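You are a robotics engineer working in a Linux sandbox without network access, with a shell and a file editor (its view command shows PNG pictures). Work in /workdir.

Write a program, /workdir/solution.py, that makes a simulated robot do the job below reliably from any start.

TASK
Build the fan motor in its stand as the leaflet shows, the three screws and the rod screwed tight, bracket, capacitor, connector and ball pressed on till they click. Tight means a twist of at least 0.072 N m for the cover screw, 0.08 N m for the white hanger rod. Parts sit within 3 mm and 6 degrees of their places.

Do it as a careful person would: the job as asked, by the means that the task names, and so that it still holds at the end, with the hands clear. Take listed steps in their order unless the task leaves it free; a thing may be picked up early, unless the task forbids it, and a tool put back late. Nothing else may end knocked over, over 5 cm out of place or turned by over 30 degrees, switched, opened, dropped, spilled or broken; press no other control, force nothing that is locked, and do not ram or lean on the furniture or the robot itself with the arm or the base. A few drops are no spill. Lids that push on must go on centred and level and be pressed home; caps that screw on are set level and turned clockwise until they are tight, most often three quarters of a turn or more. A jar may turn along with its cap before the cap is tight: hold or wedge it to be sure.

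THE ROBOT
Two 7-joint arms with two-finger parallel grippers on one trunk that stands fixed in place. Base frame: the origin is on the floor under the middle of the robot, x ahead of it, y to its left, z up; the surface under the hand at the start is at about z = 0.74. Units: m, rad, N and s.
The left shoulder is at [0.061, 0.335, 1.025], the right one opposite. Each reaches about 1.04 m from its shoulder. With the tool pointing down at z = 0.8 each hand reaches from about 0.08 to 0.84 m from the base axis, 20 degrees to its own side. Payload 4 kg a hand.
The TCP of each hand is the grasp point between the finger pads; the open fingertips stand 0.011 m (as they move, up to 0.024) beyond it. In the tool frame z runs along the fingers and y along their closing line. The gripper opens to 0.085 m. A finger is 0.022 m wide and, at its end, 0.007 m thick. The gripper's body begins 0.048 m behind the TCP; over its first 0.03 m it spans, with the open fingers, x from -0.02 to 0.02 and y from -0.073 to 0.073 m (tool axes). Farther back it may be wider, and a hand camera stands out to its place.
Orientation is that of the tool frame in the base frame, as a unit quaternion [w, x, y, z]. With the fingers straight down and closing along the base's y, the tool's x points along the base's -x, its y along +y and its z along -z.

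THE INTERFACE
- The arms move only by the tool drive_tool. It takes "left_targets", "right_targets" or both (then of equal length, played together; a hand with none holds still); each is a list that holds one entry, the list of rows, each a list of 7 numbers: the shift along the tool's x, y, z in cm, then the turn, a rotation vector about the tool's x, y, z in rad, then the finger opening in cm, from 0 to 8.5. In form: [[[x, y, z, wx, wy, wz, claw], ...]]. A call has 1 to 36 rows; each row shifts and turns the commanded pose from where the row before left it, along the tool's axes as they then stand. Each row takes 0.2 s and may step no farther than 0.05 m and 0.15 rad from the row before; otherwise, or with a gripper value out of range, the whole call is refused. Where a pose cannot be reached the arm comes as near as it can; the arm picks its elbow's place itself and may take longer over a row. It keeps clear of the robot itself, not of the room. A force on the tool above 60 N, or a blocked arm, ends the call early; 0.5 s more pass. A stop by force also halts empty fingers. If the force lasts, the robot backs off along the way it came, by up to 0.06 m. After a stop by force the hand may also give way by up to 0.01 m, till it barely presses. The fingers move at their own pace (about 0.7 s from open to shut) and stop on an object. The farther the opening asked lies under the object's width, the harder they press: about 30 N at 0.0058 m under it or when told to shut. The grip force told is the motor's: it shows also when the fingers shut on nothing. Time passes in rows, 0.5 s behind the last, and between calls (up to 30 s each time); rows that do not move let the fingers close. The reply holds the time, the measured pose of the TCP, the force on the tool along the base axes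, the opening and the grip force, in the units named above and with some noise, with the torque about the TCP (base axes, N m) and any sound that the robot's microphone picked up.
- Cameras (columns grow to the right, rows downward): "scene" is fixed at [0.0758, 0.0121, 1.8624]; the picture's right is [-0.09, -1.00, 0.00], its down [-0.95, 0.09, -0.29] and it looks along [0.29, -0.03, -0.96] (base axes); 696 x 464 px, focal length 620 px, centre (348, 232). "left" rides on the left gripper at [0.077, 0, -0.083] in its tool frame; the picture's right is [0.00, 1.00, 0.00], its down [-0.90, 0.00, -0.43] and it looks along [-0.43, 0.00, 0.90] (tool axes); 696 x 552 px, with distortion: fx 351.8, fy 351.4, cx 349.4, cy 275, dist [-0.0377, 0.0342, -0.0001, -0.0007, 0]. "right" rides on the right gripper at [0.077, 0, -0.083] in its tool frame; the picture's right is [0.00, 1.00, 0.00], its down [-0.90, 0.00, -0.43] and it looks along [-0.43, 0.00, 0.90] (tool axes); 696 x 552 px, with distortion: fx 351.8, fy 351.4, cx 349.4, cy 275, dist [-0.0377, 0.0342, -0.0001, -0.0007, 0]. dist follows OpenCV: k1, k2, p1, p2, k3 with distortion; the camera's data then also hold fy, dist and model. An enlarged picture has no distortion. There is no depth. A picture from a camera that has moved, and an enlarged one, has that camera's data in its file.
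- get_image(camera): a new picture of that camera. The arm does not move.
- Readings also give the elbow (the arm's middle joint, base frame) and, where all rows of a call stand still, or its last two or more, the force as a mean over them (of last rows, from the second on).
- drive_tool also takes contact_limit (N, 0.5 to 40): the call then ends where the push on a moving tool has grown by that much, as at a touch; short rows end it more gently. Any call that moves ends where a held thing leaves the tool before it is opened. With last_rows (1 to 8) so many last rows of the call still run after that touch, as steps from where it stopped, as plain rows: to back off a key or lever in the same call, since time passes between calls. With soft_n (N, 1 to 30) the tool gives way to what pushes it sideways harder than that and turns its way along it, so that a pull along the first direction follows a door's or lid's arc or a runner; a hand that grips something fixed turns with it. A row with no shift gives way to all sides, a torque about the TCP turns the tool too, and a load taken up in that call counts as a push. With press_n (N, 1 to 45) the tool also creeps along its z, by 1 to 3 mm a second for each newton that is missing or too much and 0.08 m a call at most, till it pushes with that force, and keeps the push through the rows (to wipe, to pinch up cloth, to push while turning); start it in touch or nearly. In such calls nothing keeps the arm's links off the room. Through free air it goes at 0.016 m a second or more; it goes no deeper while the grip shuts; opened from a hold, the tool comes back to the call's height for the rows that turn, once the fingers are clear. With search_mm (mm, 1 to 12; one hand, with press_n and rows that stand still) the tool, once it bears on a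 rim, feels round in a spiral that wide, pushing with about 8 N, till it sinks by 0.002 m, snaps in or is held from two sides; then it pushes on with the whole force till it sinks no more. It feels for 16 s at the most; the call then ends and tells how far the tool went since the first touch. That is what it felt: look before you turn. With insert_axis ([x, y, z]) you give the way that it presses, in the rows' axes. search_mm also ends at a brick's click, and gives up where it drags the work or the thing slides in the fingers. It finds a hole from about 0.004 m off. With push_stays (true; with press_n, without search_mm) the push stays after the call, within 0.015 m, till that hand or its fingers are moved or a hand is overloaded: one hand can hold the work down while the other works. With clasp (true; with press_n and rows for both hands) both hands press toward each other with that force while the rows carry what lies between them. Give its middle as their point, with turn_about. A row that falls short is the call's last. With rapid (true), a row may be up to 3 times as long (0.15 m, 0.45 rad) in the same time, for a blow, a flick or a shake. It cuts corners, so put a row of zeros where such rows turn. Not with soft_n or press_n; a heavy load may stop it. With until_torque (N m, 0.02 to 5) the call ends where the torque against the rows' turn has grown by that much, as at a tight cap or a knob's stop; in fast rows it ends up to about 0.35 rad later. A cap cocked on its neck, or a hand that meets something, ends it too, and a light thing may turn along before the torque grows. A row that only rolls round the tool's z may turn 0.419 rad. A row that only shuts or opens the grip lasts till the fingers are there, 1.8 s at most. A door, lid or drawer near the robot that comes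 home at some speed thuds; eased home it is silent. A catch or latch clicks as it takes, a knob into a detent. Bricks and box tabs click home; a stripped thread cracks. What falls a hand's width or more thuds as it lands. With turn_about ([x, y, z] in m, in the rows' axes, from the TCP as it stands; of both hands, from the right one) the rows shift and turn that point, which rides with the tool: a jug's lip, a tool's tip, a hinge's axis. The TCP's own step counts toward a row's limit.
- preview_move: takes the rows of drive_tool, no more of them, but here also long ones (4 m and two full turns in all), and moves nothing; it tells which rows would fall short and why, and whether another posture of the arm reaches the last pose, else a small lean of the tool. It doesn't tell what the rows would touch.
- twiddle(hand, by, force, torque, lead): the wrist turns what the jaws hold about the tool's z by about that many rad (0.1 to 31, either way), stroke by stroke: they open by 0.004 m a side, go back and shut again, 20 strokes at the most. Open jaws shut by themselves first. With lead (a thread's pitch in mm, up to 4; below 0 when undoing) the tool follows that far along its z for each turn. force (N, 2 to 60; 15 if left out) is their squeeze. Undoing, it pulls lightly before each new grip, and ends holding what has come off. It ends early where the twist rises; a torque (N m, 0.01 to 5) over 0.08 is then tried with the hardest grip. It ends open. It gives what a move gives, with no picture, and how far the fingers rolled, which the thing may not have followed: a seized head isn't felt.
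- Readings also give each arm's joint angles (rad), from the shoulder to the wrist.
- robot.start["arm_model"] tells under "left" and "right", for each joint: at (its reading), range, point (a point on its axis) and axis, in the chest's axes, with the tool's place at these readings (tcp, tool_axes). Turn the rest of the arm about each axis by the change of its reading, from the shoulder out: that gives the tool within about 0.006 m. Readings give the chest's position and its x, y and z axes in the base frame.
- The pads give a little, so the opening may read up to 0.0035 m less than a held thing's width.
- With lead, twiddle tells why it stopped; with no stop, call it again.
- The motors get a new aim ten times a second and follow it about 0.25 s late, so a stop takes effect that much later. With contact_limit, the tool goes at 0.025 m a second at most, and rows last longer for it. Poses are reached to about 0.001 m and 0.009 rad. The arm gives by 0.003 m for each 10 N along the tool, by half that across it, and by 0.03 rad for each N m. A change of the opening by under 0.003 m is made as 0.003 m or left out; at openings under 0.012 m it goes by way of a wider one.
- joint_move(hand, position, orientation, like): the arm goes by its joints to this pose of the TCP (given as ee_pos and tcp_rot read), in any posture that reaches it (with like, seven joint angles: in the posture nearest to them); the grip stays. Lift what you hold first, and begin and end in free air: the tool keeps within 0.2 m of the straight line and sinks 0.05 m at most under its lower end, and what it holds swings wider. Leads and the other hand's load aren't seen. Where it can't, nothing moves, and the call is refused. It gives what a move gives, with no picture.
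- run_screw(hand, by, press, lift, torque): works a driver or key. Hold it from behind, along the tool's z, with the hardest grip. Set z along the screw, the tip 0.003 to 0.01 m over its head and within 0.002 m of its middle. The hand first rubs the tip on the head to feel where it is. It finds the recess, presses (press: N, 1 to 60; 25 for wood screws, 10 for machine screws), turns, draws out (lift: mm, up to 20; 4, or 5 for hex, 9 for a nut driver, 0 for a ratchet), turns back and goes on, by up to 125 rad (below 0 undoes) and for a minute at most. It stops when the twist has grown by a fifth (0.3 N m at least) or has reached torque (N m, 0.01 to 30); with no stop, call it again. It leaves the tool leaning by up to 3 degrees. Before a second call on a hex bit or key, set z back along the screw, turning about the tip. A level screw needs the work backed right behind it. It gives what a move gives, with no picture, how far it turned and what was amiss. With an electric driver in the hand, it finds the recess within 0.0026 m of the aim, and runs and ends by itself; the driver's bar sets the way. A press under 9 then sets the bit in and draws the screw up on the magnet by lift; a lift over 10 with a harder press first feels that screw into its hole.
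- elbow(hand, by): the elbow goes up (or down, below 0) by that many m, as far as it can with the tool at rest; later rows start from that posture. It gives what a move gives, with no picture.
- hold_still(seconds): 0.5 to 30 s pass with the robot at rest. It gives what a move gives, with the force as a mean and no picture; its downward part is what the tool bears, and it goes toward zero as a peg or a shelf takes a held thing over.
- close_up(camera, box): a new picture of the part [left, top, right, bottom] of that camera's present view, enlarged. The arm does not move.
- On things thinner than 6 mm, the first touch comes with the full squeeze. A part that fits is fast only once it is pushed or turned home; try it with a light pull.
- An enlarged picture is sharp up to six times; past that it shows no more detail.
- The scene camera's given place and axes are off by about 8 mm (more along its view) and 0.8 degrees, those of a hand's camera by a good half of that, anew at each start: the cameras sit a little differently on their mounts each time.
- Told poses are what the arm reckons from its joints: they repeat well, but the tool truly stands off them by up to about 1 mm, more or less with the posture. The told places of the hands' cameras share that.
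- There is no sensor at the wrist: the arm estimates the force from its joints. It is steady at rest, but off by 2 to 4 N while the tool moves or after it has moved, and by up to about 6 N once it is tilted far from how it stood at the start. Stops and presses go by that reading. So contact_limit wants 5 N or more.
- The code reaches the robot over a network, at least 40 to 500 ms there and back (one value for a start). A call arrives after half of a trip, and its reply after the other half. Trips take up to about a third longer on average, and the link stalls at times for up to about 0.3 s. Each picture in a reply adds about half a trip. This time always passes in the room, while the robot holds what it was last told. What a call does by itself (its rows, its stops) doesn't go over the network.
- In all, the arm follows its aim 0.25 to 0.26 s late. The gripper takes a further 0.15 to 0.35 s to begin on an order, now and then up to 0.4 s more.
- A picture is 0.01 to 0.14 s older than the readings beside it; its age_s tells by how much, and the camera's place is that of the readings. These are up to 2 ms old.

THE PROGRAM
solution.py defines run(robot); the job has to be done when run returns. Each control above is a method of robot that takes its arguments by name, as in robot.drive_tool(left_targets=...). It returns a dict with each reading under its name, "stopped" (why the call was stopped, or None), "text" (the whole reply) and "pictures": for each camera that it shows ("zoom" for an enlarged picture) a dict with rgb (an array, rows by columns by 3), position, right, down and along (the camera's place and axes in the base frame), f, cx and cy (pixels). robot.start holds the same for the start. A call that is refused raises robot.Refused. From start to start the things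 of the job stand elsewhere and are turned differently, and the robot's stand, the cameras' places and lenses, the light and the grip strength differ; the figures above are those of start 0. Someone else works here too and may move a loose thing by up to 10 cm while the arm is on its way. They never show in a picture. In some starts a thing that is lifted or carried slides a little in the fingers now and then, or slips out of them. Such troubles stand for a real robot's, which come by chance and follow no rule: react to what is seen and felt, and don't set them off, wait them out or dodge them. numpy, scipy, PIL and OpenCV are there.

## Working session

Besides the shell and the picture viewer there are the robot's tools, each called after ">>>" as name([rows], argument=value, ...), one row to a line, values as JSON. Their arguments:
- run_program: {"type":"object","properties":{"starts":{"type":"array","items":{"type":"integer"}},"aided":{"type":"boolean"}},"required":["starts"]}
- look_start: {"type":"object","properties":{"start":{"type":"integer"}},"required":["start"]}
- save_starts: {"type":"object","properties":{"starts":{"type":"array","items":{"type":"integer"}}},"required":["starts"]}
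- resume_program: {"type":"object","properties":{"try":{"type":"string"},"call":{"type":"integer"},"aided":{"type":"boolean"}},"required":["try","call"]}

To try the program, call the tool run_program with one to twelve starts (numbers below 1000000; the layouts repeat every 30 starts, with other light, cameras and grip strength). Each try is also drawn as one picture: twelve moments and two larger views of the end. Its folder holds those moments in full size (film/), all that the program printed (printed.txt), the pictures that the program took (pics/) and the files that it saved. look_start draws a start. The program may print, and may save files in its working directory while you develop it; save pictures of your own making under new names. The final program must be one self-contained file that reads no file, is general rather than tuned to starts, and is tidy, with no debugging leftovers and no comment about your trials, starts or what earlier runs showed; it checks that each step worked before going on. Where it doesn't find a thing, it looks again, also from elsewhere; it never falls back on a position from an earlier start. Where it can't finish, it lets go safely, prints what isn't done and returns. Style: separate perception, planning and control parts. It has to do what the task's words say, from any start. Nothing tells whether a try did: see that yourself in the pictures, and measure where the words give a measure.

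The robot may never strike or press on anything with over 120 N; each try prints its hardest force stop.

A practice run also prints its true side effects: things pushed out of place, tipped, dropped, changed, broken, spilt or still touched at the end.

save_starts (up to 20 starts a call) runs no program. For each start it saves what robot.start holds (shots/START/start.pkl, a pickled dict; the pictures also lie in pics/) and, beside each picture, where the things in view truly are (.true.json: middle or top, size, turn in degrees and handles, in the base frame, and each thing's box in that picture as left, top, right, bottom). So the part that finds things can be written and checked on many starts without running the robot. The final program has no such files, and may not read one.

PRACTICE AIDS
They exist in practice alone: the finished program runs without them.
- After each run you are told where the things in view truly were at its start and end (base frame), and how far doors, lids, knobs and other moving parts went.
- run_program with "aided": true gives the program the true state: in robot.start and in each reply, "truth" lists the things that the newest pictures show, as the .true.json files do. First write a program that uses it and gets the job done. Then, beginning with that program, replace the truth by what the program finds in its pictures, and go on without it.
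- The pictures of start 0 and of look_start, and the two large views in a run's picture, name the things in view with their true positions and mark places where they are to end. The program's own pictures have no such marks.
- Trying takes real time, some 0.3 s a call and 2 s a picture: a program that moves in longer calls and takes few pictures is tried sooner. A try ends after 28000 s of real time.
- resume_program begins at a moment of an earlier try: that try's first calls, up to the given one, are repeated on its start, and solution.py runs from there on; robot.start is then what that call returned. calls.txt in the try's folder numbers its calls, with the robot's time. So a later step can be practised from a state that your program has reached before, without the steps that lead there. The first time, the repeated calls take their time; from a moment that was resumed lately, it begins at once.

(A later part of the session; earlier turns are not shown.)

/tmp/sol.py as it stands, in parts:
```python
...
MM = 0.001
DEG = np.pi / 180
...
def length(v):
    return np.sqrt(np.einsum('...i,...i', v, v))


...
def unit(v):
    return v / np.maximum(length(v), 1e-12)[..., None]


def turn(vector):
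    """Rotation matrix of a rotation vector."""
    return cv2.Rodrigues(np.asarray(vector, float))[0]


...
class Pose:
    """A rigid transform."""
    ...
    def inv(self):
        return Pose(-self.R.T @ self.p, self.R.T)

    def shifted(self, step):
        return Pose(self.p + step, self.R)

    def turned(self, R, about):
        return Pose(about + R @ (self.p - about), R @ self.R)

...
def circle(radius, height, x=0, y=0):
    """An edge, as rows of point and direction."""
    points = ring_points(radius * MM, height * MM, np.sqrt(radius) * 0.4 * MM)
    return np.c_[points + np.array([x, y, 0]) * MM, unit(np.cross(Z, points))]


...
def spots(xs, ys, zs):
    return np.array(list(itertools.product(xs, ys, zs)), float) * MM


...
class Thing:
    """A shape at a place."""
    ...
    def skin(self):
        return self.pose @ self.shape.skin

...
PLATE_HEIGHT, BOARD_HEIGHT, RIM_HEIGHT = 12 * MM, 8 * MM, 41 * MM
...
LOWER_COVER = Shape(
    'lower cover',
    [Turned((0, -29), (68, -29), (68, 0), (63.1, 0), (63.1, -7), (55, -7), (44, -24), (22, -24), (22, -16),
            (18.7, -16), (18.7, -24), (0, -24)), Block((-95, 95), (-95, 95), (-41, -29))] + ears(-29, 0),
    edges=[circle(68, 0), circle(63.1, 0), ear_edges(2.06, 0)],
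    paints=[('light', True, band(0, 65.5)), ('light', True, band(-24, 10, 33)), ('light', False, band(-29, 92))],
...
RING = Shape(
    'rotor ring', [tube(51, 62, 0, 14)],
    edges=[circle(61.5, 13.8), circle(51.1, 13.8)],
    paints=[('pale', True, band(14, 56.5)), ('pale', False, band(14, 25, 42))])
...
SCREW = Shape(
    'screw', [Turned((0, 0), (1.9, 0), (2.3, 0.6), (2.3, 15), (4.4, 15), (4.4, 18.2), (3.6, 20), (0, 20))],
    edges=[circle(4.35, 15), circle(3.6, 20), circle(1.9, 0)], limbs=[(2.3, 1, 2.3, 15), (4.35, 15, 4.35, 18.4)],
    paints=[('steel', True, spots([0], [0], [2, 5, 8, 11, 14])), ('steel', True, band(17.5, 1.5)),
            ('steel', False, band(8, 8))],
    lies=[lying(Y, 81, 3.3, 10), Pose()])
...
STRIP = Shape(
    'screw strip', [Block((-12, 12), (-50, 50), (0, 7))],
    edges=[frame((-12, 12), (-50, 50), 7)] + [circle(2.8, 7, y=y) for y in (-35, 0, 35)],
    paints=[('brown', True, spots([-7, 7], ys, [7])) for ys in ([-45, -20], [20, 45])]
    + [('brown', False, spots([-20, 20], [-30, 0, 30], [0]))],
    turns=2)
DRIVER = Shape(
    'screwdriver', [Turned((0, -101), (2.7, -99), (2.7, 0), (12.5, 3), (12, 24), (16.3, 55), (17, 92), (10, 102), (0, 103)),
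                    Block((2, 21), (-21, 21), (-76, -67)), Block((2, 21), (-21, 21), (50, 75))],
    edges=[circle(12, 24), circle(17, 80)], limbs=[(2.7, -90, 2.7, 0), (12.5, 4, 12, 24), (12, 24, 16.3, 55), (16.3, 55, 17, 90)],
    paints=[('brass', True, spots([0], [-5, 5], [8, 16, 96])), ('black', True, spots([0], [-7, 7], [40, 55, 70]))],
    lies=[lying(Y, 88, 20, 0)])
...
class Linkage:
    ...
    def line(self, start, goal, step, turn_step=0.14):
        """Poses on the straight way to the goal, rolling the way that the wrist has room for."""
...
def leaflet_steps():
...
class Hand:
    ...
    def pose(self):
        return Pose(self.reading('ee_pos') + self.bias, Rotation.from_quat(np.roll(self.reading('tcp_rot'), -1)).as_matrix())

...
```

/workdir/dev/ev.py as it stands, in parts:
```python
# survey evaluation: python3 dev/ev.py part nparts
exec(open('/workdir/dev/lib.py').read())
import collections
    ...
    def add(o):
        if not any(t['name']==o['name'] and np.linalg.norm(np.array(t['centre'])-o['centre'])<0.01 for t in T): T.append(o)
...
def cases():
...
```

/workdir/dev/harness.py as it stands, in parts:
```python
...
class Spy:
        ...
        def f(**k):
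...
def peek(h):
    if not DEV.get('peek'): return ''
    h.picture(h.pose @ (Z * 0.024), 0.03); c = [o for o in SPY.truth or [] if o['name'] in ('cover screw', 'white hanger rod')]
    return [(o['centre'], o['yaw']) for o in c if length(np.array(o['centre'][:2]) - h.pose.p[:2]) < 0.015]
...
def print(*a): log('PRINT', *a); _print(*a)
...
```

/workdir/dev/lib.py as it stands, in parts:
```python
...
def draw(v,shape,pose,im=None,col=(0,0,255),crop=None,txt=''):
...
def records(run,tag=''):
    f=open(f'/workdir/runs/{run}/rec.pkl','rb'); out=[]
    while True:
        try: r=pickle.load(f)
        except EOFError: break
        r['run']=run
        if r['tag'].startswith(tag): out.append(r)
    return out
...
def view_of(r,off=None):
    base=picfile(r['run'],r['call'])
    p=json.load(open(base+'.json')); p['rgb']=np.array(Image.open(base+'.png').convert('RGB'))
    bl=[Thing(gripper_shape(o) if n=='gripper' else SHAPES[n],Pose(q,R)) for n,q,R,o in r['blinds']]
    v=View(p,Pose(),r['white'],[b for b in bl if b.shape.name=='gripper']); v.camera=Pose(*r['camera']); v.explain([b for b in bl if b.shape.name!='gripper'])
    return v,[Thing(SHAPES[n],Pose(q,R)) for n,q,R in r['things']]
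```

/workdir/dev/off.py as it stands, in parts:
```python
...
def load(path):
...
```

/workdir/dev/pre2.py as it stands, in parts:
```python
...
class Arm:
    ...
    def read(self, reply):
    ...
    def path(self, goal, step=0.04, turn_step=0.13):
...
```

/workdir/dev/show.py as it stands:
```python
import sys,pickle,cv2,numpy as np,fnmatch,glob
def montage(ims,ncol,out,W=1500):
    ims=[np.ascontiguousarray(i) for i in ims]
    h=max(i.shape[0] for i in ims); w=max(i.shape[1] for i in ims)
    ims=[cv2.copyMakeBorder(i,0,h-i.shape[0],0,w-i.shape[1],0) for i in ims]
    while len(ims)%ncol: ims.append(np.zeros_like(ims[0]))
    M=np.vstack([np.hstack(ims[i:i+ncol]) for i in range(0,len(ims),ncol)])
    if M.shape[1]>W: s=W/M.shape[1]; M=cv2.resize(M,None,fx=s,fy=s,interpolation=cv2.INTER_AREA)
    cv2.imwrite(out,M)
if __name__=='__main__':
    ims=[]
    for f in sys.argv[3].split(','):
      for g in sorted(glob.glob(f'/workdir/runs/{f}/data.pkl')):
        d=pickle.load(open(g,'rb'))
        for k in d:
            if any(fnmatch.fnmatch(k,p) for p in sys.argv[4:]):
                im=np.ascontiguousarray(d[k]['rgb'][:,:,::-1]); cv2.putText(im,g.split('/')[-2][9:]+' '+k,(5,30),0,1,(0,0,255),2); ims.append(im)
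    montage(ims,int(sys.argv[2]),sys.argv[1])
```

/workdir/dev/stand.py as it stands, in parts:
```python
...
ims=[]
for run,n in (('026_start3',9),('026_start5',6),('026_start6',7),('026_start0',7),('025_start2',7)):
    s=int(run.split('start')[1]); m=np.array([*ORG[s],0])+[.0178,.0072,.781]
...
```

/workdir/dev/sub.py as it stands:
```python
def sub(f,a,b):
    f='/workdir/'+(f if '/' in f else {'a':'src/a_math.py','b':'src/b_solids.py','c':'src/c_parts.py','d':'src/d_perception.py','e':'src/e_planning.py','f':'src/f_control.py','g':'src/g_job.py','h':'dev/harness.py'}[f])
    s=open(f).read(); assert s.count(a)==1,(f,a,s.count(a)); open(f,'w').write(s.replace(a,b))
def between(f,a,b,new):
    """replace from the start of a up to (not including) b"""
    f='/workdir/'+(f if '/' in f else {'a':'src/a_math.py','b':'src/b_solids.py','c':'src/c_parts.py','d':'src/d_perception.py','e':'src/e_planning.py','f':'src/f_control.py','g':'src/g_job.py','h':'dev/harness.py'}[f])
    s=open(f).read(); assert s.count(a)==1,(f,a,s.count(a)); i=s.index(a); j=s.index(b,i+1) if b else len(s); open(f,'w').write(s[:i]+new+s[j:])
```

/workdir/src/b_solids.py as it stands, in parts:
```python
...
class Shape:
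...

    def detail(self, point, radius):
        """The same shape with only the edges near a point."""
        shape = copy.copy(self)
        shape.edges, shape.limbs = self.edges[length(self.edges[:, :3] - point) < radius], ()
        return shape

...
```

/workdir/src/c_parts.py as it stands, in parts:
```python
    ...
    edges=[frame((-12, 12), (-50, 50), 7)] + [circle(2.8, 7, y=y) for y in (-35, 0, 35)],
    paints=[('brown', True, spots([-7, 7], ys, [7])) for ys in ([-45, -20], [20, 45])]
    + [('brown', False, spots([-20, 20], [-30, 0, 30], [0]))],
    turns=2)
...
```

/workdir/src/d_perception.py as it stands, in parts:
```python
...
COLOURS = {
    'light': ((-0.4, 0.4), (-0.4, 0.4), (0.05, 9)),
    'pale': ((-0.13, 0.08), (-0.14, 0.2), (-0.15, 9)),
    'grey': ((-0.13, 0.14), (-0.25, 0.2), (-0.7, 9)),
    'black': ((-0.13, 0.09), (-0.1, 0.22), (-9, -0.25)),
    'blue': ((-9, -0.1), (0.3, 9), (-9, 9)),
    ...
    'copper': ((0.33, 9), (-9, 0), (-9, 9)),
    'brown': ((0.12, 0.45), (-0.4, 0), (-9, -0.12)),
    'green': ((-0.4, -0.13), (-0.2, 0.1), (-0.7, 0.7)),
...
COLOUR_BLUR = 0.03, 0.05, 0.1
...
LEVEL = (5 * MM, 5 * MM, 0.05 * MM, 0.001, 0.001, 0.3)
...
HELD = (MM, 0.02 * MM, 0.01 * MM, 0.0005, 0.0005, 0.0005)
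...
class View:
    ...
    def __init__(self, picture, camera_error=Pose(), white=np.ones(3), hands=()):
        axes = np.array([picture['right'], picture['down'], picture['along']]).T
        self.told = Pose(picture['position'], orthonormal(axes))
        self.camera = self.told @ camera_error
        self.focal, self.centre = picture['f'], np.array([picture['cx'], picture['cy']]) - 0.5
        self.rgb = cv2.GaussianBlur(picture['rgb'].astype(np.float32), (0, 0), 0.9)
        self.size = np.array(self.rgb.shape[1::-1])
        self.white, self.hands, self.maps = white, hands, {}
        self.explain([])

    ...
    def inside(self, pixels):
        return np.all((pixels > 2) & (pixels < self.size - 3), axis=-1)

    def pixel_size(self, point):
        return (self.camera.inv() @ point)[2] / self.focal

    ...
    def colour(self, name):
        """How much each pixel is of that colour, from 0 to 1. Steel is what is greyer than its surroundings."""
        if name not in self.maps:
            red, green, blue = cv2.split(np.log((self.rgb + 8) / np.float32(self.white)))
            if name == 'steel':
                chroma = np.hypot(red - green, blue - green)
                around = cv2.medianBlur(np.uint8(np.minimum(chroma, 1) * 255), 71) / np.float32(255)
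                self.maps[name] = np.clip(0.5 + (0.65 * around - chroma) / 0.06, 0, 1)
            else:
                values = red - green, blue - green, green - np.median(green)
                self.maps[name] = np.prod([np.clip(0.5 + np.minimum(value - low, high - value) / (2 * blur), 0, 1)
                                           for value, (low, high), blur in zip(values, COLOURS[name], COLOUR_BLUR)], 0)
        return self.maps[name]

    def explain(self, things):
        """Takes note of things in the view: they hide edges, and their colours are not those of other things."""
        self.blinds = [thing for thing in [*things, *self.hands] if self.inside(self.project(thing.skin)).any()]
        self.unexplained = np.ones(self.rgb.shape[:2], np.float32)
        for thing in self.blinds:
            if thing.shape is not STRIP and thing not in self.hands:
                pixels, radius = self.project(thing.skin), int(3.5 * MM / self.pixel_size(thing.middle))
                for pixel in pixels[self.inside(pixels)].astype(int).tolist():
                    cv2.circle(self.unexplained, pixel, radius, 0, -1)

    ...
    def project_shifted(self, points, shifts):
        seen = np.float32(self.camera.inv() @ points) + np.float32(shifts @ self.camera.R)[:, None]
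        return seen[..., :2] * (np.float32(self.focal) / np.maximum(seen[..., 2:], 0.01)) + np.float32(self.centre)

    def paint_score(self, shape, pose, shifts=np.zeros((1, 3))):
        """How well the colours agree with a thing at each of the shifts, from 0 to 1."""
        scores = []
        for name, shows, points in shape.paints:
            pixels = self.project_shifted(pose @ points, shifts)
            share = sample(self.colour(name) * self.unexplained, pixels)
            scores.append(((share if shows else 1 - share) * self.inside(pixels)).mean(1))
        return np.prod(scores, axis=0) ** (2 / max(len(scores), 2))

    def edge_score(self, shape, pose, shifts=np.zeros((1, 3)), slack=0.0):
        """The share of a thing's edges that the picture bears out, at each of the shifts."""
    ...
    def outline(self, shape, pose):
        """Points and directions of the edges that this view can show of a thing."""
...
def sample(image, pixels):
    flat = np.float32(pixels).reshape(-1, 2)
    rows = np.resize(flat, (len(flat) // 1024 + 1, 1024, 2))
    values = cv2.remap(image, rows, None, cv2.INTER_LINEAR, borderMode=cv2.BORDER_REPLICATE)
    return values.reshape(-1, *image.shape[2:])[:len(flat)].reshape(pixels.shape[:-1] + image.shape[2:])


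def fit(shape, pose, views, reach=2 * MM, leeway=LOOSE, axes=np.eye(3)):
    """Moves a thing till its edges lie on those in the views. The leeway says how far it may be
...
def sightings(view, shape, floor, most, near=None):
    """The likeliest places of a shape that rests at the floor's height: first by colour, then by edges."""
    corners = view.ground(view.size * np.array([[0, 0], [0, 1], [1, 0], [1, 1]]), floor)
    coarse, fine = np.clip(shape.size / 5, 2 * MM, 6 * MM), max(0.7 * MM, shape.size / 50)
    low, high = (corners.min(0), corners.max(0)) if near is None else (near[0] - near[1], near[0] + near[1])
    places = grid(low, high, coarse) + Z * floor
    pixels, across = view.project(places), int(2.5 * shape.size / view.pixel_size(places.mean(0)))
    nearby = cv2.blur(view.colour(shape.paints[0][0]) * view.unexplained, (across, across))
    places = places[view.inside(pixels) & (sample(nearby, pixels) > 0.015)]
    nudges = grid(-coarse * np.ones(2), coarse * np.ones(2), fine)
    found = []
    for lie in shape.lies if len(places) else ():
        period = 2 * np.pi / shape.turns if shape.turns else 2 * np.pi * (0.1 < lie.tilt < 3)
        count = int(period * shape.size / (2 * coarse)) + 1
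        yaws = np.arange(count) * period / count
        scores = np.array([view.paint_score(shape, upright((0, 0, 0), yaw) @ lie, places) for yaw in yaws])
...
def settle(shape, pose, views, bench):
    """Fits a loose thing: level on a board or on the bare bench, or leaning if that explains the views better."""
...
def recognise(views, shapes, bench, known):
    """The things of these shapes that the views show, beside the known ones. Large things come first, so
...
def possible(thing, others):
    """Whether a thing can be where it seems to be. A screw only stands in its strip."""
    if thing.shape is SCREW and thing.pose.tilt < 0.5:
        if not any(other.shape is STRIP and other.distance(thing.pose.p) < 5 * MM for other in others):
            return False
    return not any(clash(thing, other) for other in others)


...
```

View /tmp/m.png

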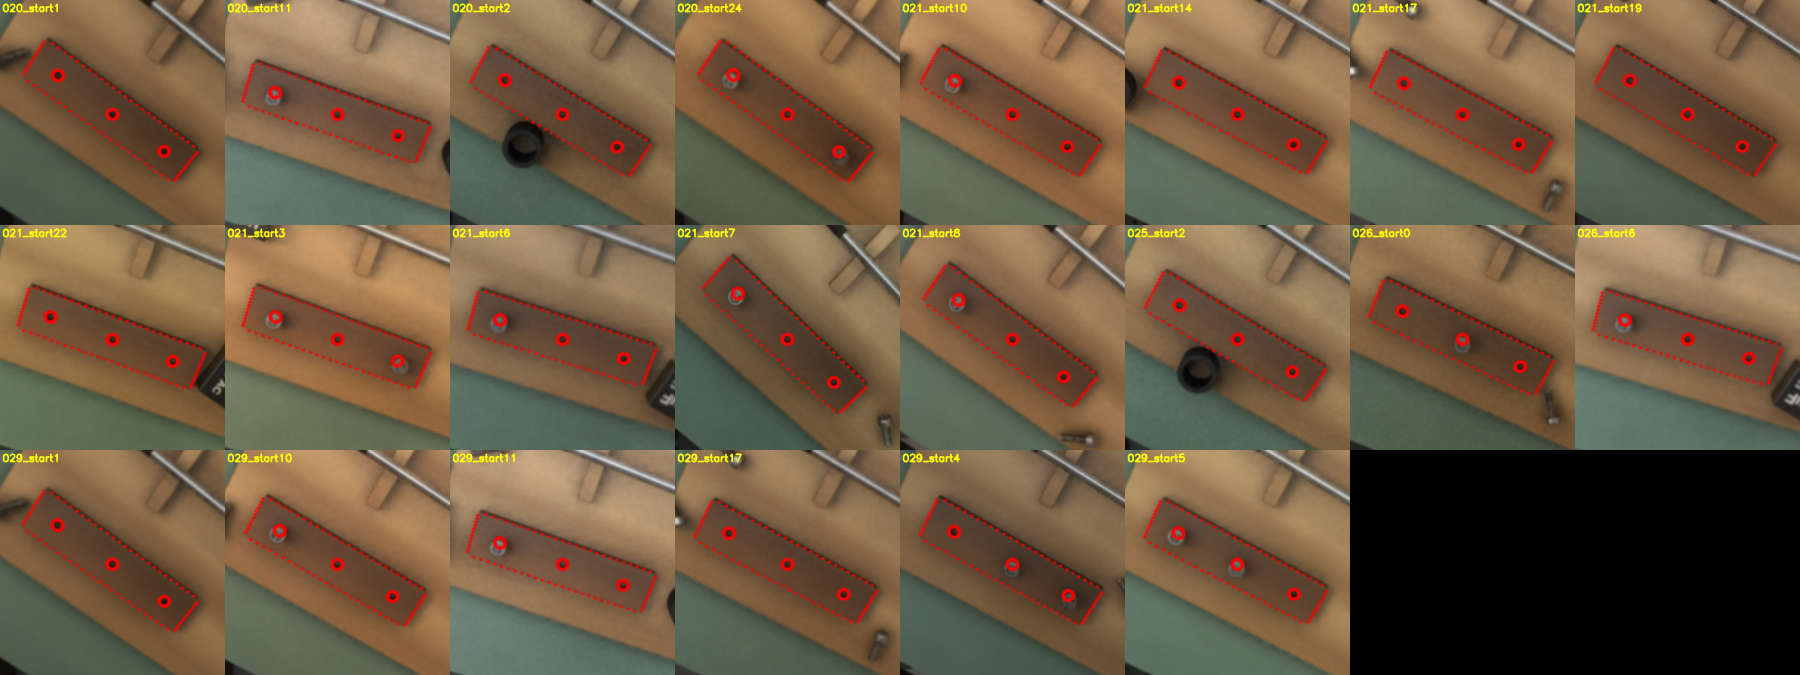

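```bash
cd /workdir; cp -r src /tmp/src_029; cat > /tmp/p.py <<'E'
import sys; sys.path.insert(0,'dev')
from sub import *
sub('d',"'brown': ((0.12, 0.45), (-0.4, 0), (-9, -0.12)),","'brown': ((0.12, 0.45), (-0.4, 0), (-9, -0.26)),")
sub('c',"""    + [('brown', False, spots([-20, 20], [-30, 0, 30], [0]))],""",
"""    + [('brown', False, spots([-20, 20], [-30, 0, 30], [0])), ('brown', False, spots([-5, 5], [-56, 56], [0]))],""")
sub('b','''    def detail(self, point, radius):''','''    def coat(self, pose):
        """The paints by which it is known in a pose. A thing that has fallen over shows its first colour along
        its axis, and none of that round its outline."""
        if len(self.lies) == 1 or pose.tilt < 1:
            return self.paints
        side, top = unit(np.cross(pose.R[2], Z)), 2 * self.middle[2]
        heights = np.linspace(0.1, 0.9, 6) * top
        halves = np.outer([np.abs(self.skin[np.abs(self.skin[:, 2] - z) < 3 * MM] @ side).max() for z in heights], side)
        axis, colour = np.outer(heights, Z), self.paints[0][0]
        return [(colour, True, np.vstack([axis - 0.4 * halves, axis + 0.4 * halves])),
                (colour, False, np.vstack([axis + k * (halves + 3 * MM * side) for k in (-1, 1)])),
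                (colour, False, np.array([-4 * MM * Z, (top + 4 * MM) * Z]))]

    def detail(self, point, radius):''')
sub('d',"""        self.white, self.hands, self.maps = white, hands, {}
""","""        self.white, self.hands = white, hands
""")
sub('d',"""                self.maps[name] = np.clip(0.5 + (0.65 * around - chroma) / 0.06, 0, 1)
            else:
                values = red - green, blue - green, green - np.median(green)
                self.maps[name] = np.prod([np.clip(0.5 + np.minimum(value - low, high - value) / (2 * blur), 0, 1)
                                           for value, (low, high), blur in zip(values, COLOURS[name], COLOUR_BLUR)], 0)
        return self.maps[name]
""","""                share = np.clip(0.5 + (0.65 * around - chroma) / 0.06, 0, 1)
            else:
                values = red - green, blue - green, green - np.median(green[::4, ::4])
                share = np.prod([np.clip(0.5 + np.minimum(value - low, high - value) / (2 * blur), 0, 1)
                                 for value, (low, high), blur in zip(values, COLOURS[name], COLOUR_BLUR)], 0)
            self.maps[name] = share * self.unexplained
        return self.maps[name]
""")
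sub('d',"""        self.unexplained = np.ones(self.rgb.shape[:2], np.float32)
""","""        self.maps, self.unexplained = {}, np.ones(self.rgb.shape[:2], np.uint8)
""")
sub('d',"""        for name, shows, points in shape.paints:
            pixels = self.project_shifted(pose @ points, shifts)
            share = sample(self.colour(name) * self.unexplained, pixels)
""","""        for name, shows, points in shape.coat(pose):
            pixels = self.project_shifted(pose @ points, shifts)
            share = sample(self.colour(name), pixels)
""")
sub('d',"view.colour(shape.paints[0][0]) * view.unexplained,","view.colour(shape.paints[0][0]),")
sub('d',"""        return np.all((pixels > 2) & (pixels < self.size - 3), axis=-1)
""","""        u, v = pixels[..., 0], pixels[..., 1]
        return (u > 2) & (v > 2) & (u < self.size[0] - 3) & (v < self.size[1] - 3)
""")
E
python3 /tmp/p.py; cat > /tmp/t.py <<'E'
exec(open('/workdir/dev/lib.py').read())
import collections
R=collections.defaultdict(list); ims=[]
for run in ['029_start4','029_start5','029_start17','026_start6','028_start0','026_start0']:
    rs=[r for r in records(run,'examine') if r['things'][0][0]=='screw']
    for r in rs[:8]:
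        v,(t,)=view_of(r)
        if t.pose.tilt<1: continue
        e=[v.edge_score(SCREW,t.pose,slack=s*MM)[0] for s in (0,0.25,0.4,0.6)]
        e2=[max(v.edge_score(SCREW,t.pose.shifted(d*MM),slack=s*MM)[0] for d in (np.cross(Z,t.pose.axis)*1.2,-np.cross(Z,t.pose.axis)*1.2)) for s in (0,0.25,0.4,0.6)]
        print(run,r['at'],'px %.2f'%(v.pixel_size(t.middle)*1e3),np.array(e),np.array(e2),'paint %.2f'%v.paint_score(SCREW,t.pose)[0])
        ims.append(draw(v,SCREW,t.pose,crop=1.5,txt='%.2f'%e[0]))
montage(ims[:24],8,'/tmp/m.png',1900)
E
python3 /tmp/t.py
```

```text
029_start4 504 px 0.23 [0.31 0.29 0.24 0.19] [0.29 0.27 0.23 0.2 ] paint 0.98
029_start4 504 px 0.22 [0.33 0.3  0.25 0.19] [0.16 0.17 0.17 0.16] paint 0.78
029_start5 454 px 0.23 [0.25 0.25 0.24 0.22] [0.24 0.24 0.25 0.22] paint 0.76
029_start5 454 px 0.22 [0.28 0.26 0.23 0.2 ] [0.23 0.22 0.19 0.17] paint 0.90
029_start5 470 px 0.23 [0.29 0.28 0.25 0.2 ] [0.28 0.26 0.24 0.21] paint 0.75
029_start5 470 px 0.22 [0.22 0.21 0.21 0.21] [0.21 0.19 0.17 0.17] paint 0.86
029_start17 250 px 0.23 [0.28 0.26 0.22 0.2 ] [0.24 0.22 0.19 0.17] paint 1.00
029_start17 250 px 0.22 [0.31 0.28 0.23 0.18] [0.16 0.16 0.15 0.14] paint 0.96
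029_start17 267 px 0.23 [0.33 0.3  0.24 0.21] [0.26 0.24 0.19 0.16] paint 0.96
029_start17 267 px 0.22 [0.29 0.27 0.23 0.2 ] [0.21 0.2  0.18 0.16] paint 0.95
029_start17 335 px 0.23 [0.35 0.34 0.3  0.24] [0.21 0.2  0.19 0.18] paint 0.94
029_start17 335 px 0.22 [0.53 0.51 0.48 0.4 ] [0.28 0.27 0.27 0.27] paint 0.92
029_start17 354 px 0.23 [0.35 0.35 0.32 0.24] [0.26 0.26 0.23 0.19] paint 1.00
029_start17 354 px 0.22 [0.52 0.5  0.45 0.38] [0.29 0.29 0.28 0.27] paint 0.89
026_start6 426 px 0.23 [0.37 0.38 0.37 0.33] [0.28 0.27 0.27 0.25] paint 0.84
026_start6 426 px 0.22 [0.36 0.34 0.29 0.22] [0.29 0.27 0.24 0.22] paint 0.84
026_start6 445 px 0.23 [0.39 0.38 0.34 0.27] [0.29 0.29 0.28 0.25] paint 0.94
026_start6 445 px 0.22 [0.49 0.5  0.47 0.39] [0.33 0.32 0.3  0.25] paint 0.89
026_start6 465 px 0.23 [0.32 0.32 0.31 0.26] [0.33 0.33 0.32 0.28] paint 0.87
026_start6 465 px 0.22 [0.5  0.5  0.46 0.38] [0.34 0.33 0.3  0.26] paint 0.89
028_start0 572 px 0.23 [0.25 0.26 0.26 0.23] [0.22 0.22 0.21 0.19] paint 0.91
028_start0 572 px 0.22 [0.3  0.3  0.27 0.23] [0.18 0.19 0.21 0.2 ] paint 0.97
028_start0 589 px 0.23 [0.3  0.28 0.24 0.19] [0.32 0.31 0.28 0.23] paint 0.70
028_start0 589 px 0.22 [0.34 0.32 0.26 0.21] [0.2  0.19 0.18 0.17] paint 0.95
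026_start0 379 px 0.23 [0.39 0.37 0.33 0.28] [0.28 0.26 0.23 0.23] paint 0.94
026_start0 379 px 0.22 [0.32 0.31 0.28 0.25] [0.18 0.18 0.18 0.17] paint 1.00
026_start0 536 px 0.23 [0.29 0.27 0.23 0.18] [0.2  0.2  0.19 0.18] paint 0.71
026_start0 536 px 0.22 [0.32 0.3  0.26 0.21] [0.16 0.17 0.17 0.16] paint 0.91
026_start0 557 px 0.23 [0.31 0.28 0.26 0.24] [0.31 0.29 0.27 0.24] paint 0.97
026_start0 557 px 0.22 [0.39 0.37 0.34 0.27] [0.23 0.22 0.21 0.2 ] paint 0.94
```

View /tmp/m.png

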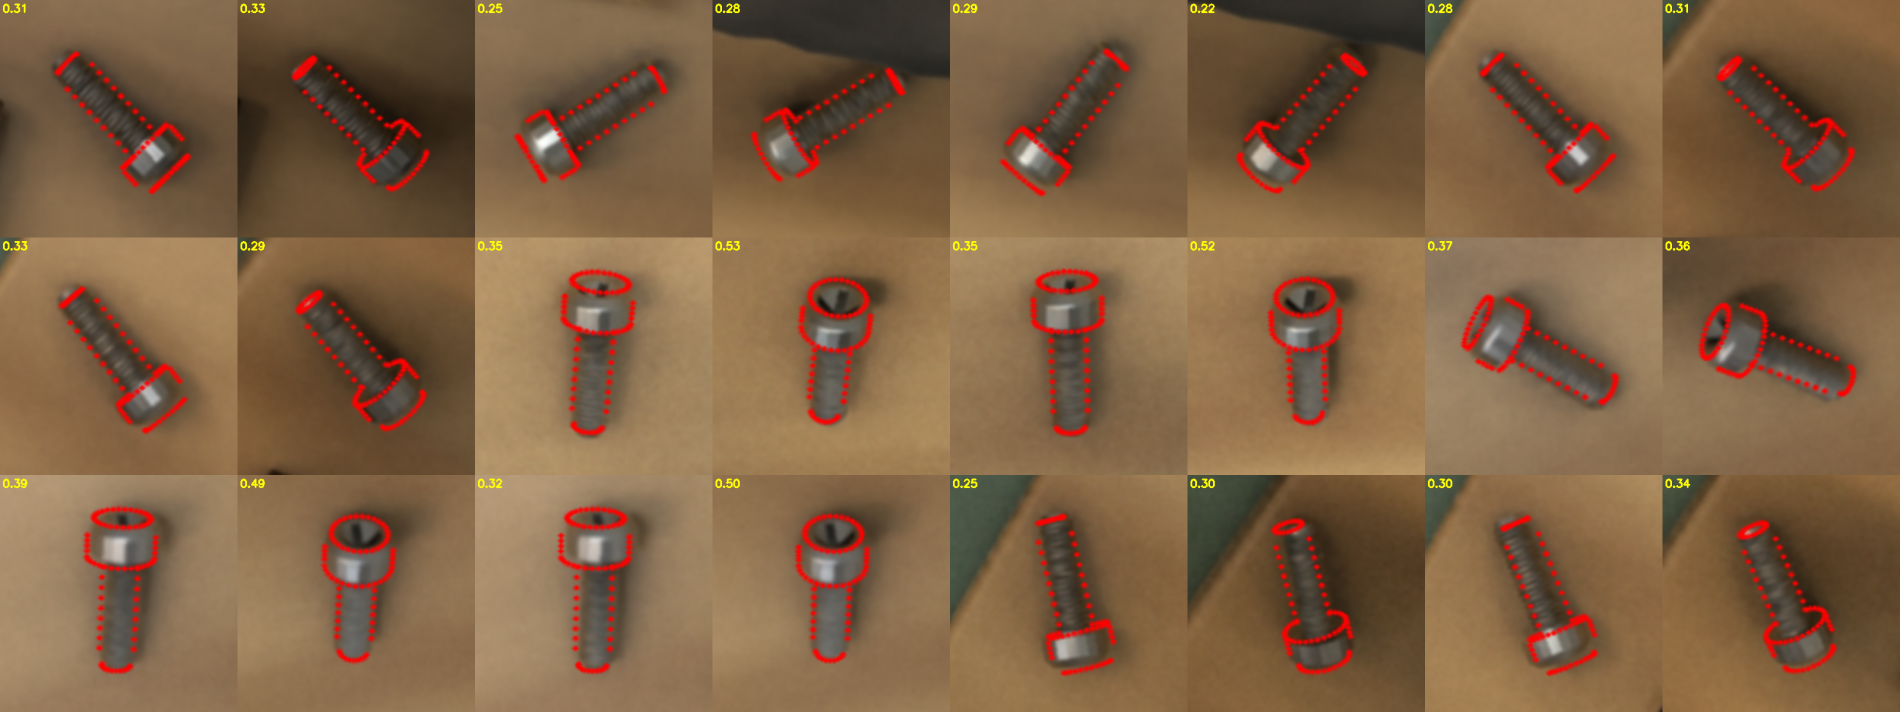

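```bash
cd /workdir; cat > /tmp/t.py <<'E'
__name__='x'; exec(open('/workdir/dev/ev.py').read())
cv2.setNumThreads(1); part=int(sys.argv[1]); rows=[]
for k,(name,make) in enumerate(cases()):
    if k%2!=part: continue
    V,motor,T=make(); bench=motor.p[2]-RIM_HEIGHT
    found=recognise(V,[s.shape for s in leaflet_steps() if s.shape is not SCREW]+[STRIP,DRIVER],bench,[Thing(LOWER_COVER,motor)])
    others=found+[Thing(LOWER_COVER,motor)]; tr=[np.array(o['centre']) for o in T if o['name']=='cover screw']; hit=set()
    for v in V:
        v.explain(others)
        for pose in sightings(v,SCREW,bench+BOARD_HEIGHT,5):
            if not possible(Thing(SCREW,pose),others): continue
            t=settle(SCREW,pose,[v],bench); d=[length((c-t.middle)[:2]) for c in tr]; ok=min(d)<0.006
            if ok: hit.add(int(np.argmin(d)))
            vis=len(v.outline(SCREW,t.pose)[0])/len(SCREW.outline(t.pose.inv()@v.camera.p))
            rows.append((ok,v.edge_score(SCREW,t.pose)[0],v.paint_score(SCREW,t.pose)[0],vis,t.pose.tilt>1,k))
    print(name,'strip',[round(t.quality,2) for t in found if t.shape is STRIP],'hit',len(hit),'of',len(tr),end='; ')
pickle.dump(rows,open(f'/tmp/rows{part}.pkl','wb'))
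E
export OMP_NUM_THREADS=1 OPENBLAS_NUM_THREADS=1; (python3 /tmp/t.py 0 > /tmp/e0 2>&1 & python3 /tmp/t.py 1 > /tmp/e1 2>&1; wait); cat /tmp/e0 /tmp/e1; cat > /tmp/t2.py <<'E'
import pickle,numpy as np,cv2
R=np.array(pickle.load(open('/tmp/rows0.pkl','rb'))+pickle.load(open('/tmp/rows1.pkl','rb')),float)
im=np.full((520,1040,3),255,np.uint8)
for ok,e,p,vis,ly,k in R:
    cv2.circle(im,(int(10+e*500+520*ly),int(510-p*500)),4,(0,160,0) if ok else (0,0,255) if vis>0.9 else (255,0,0),-1 if vis>0.9 else 1)
for x in range(0,11):
    for o in(0,520): cv2.line(im,(10+o+50*x,10),(10+o+50*x,510),(200,200,200)); cv2.line(im,(10+o,10+50*x),(510+o,10+50*x),(200,200,200))
cv2.imwrite('/tmp/m.png',im)
E
python3 /tmp/t2.py
```

```text
020_start1 strip [np.float64(0.58)] hit 3 of 3; 020_start2 strip [np.float64(0.66)] hit 3 of 3; 021_start10 strip [np.float64(0.61)] hit 3 of 3; 021_start17 strip [np.float64(0.62)] hit 3 of 3; 021_start22 strip [np.float64(0.63)] hit 3 of 3; 021_start6 strip [np.float64(0.49)] hit 3 of 3; 021_start8 strip [np.float64(0.62)] hit 3 of 3; 026_start0 strip [np.float64(0.54)] hit 3 of 3; 029_start1 strip [np.float64(0.6)] hit 3 of 3; 029_start11 strip [np.float64(0.52)] hit 3 of 3; 029_start4 strip [np.float64(0.5)] hit 3 of 3; 020_start11 strip [np.float64(0.22)] hit 3 of 3; 020_start24 strip [np.float64(0.46)] hit 3 of 3; 021_start14 strip [np.float64(0.71)] hit 3 of 3; 021_start19 strip [np.float64(0.68)] hit 3 of 3; 021_start3 strip [np.float64(0.49)] hit 3 of 3; 021_start7 strip [np.float64(0.55)] hit 3 of 3; 025_start2 strip [np.float64(0.67)] hit 3 of 3; 026_start6 strip [np.float64(0.51)] hit 3 of 3; 029_start10 strip [np.float64(0.62)] hit 3 of 3; 029_start17 strip [np.float64(0.63)] hit 3 of 3; 029_start5 strip [np.float64(0.53)] hit 3 of 3; 
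```

View /tmp/m.png

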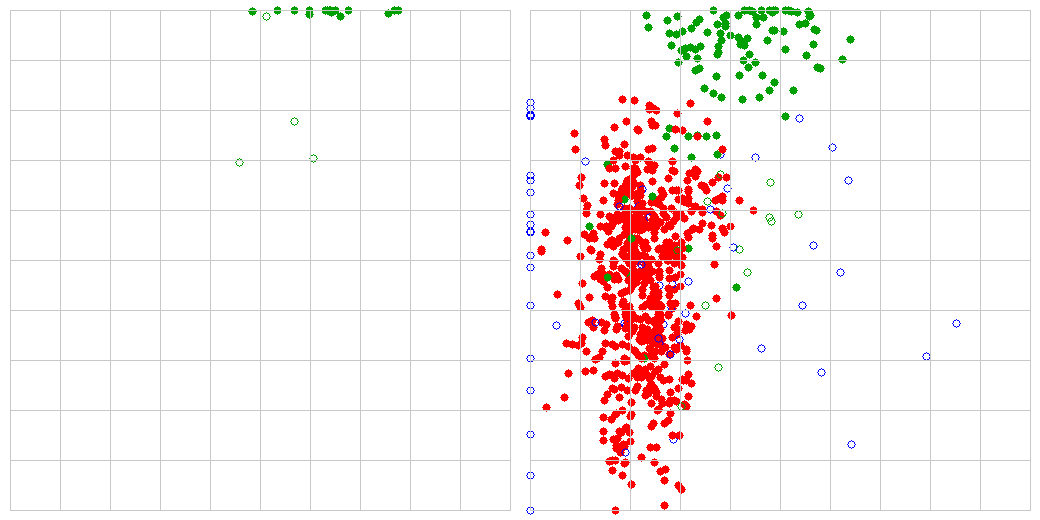

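```bash
cd /workdir; cat > /tmp/t.py <<'E'
__name__='x'; exec(open('/workdir/dev/ev.py').read())
for name,make in cases():
    if name!='020_start11': continue
    V,motor,T=make(); c=motor.p-[.0178,.007,.781]+[-.112,-.183,.748]; ims=[]
    for v in V[:4]:
        v.explain([]); best=fit(STRIP,Pose(c),[v],2*MM,LEVEL)
        print(v.edge_score(STRIP,best),v.paint_score(STRIP,best),[((p.p-c)*1e3,p.yaw) for p in sightings(v,STRIP,.748,3)])
        ims+= [draw(v,STRIP,best),cv2.cvtColor(np.uint8(v.colour('brown')*255),cv2.COLOR_GRAY2BGR)]
montage(ims[:4],2,'/tmp/m.png',1200)
E
python3 /tmp/t.py
```

```text
[0.58] [0.74] [(array([-0.09, 23.35,  0.  ]), np.float64(0.018699956271367824)), (array([  0.94, -17.62,   0.  ]), np.float64(0.018699956271367824)), (array([ 26.82, -87.56,   0.  ]), np.float64(1.215497157638908))]
[0.33] [0.] [(array([  0.38, -69.23,   0.  ]), np.float64(-0.01869995627136781)), (array([  49.6 , -155.11,    0.  ]), np.float64(0.24309943152778163))]
[0.] [0.] [(array([  76.97, -122.34,    0.  ]), np.float64(-0.05609986881410345)), (array([ 208.12, -246.46,    0.  ]), np.float64(2.1130950586645634)), (array([  69.09, -156.09,    0.  ]), np.float64(2.898493222062012))]
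[0.] [0.] [(array([173.46, -49.68,   0.  ]), np.float64(0.43009899424145975)), (array([196.61,   3.1 ,   0.  ]), np.float64(1.626896195609)), (array([128.55, -10.77,   0.  ]), np.float64(1.215497157638908))]
```

View /tmp/m.png

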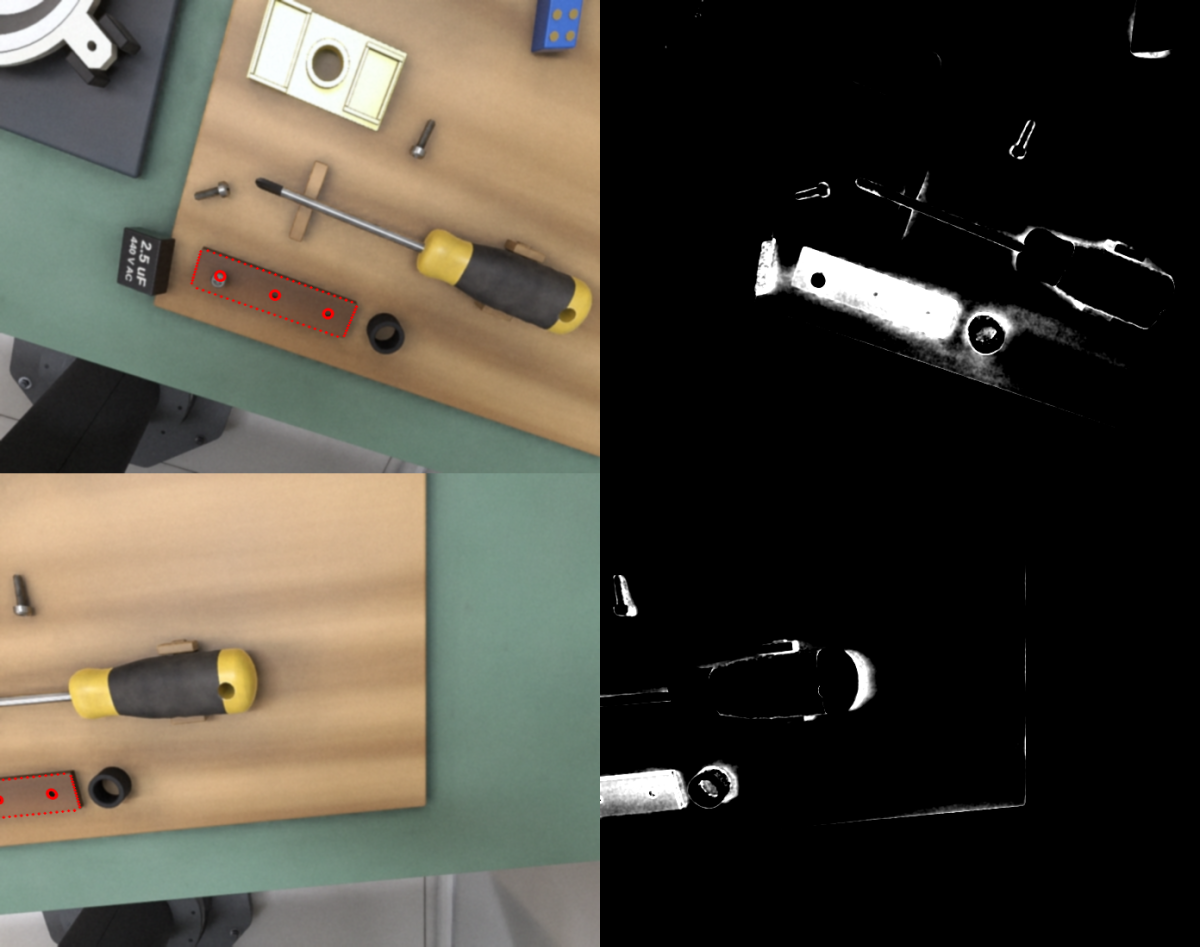

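```bash
cd /workdir; cat > /tmp/p.py <<'E'
import sys; sys.path.insert(0,'dev')
from sub import *
sub('c',"""for ys in ([-45, -20], [20, 45])]
    + [('brown', False, spots([-20, 20], [-30, 0, 30], [0])), ('brown', False, spots([-5, 5], [-56, 56], [0]))],""",
"""for ys in ([-47, -42], [42, 47])]
    + [('brown', False, spots([-20, 20], [-30, 0, 30], [0]))],""")
E
python3 /tmp/p.py; cat > /tmp/t.py <<'E'
exec(open('/workdir/dev/lib.py').read())
ims=[]
for run,at,sh,tn in [('029_start1',110,(-1.7,0,2.2),-1.9),('029_start4',109,(.8,0,0),-3),('029_start5',149,(3,0,.6),-1.5),('029_start10',80,(4.1,0,-4.9),2.4),('029_start5',669,(-1.7,0,2.9),2),('029_start5',761,(-5.8,0,6.3),-.5)]:
    r=[r for r in records(run,'regard') if r['at']==at][0]; v,(t,)=view_of(r); tool=v.blinds[0].pose if v.blinds else v.hands[0].pose
    p=t.pose.turned(turn(-tool.R[:,1]*tn*DEG),t.middle).shifted(-tool.R@np.array(sh)*MM)
    k=fit(t.shape,p,[v],1.5*MM,HELD,tool.R); f=fit(t.shape,k,[v],1.5*MM,(MM,MM)+HELD[2:],tool.R)
    print(run,t.shape.name,v.edge_score(t.shape,p),v.edge_score(t.shape,k),(k.p-p.p)@tool.R*1e3,v.edge_score(t.shape,f),(f.p-p.p)@tool.R*1e3)
    ims.append(draw(v,t.shape,k,crop=1.25 if t.shape is not RING else 1.1,txt=run))
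montage([cv2.resize(i,(600,600)) for i in ims],3,'/tmp/m.png',1800)
E
python3 /tmp/t.py
```

```text
029_start1 rotor ring [0.3] [0.3] [-0.55  0.    0.  ] [0.75] [-0.93  1.22  0.  ]
029_start4 rotor ring [0.27] [0.38] [ 1.54 -0.    0.  ] [0.74] [ 1.71 -1.44 -0.  ]
029_start5 rotor ring [0.26] [0.36] [ 1.61 -0.    0.  ] [0.65] [ 2.67 -0.76  0.  ]
029_start10 bearing [0.41] [0.41] [ 0.09  0.   -0.  ] [0.91] [ 0.15  0.78 -0.  ]
029_start5 capacitor [0.58] [0.68] [ 0.35  0.   -0.  ] [0.65] [0.28 0.13 0.  ]
029_start5 connector [0.2] [0.32] [-0.67  0.    0.  ] [0.84] [-1.04  0.96 -0.  ]
```

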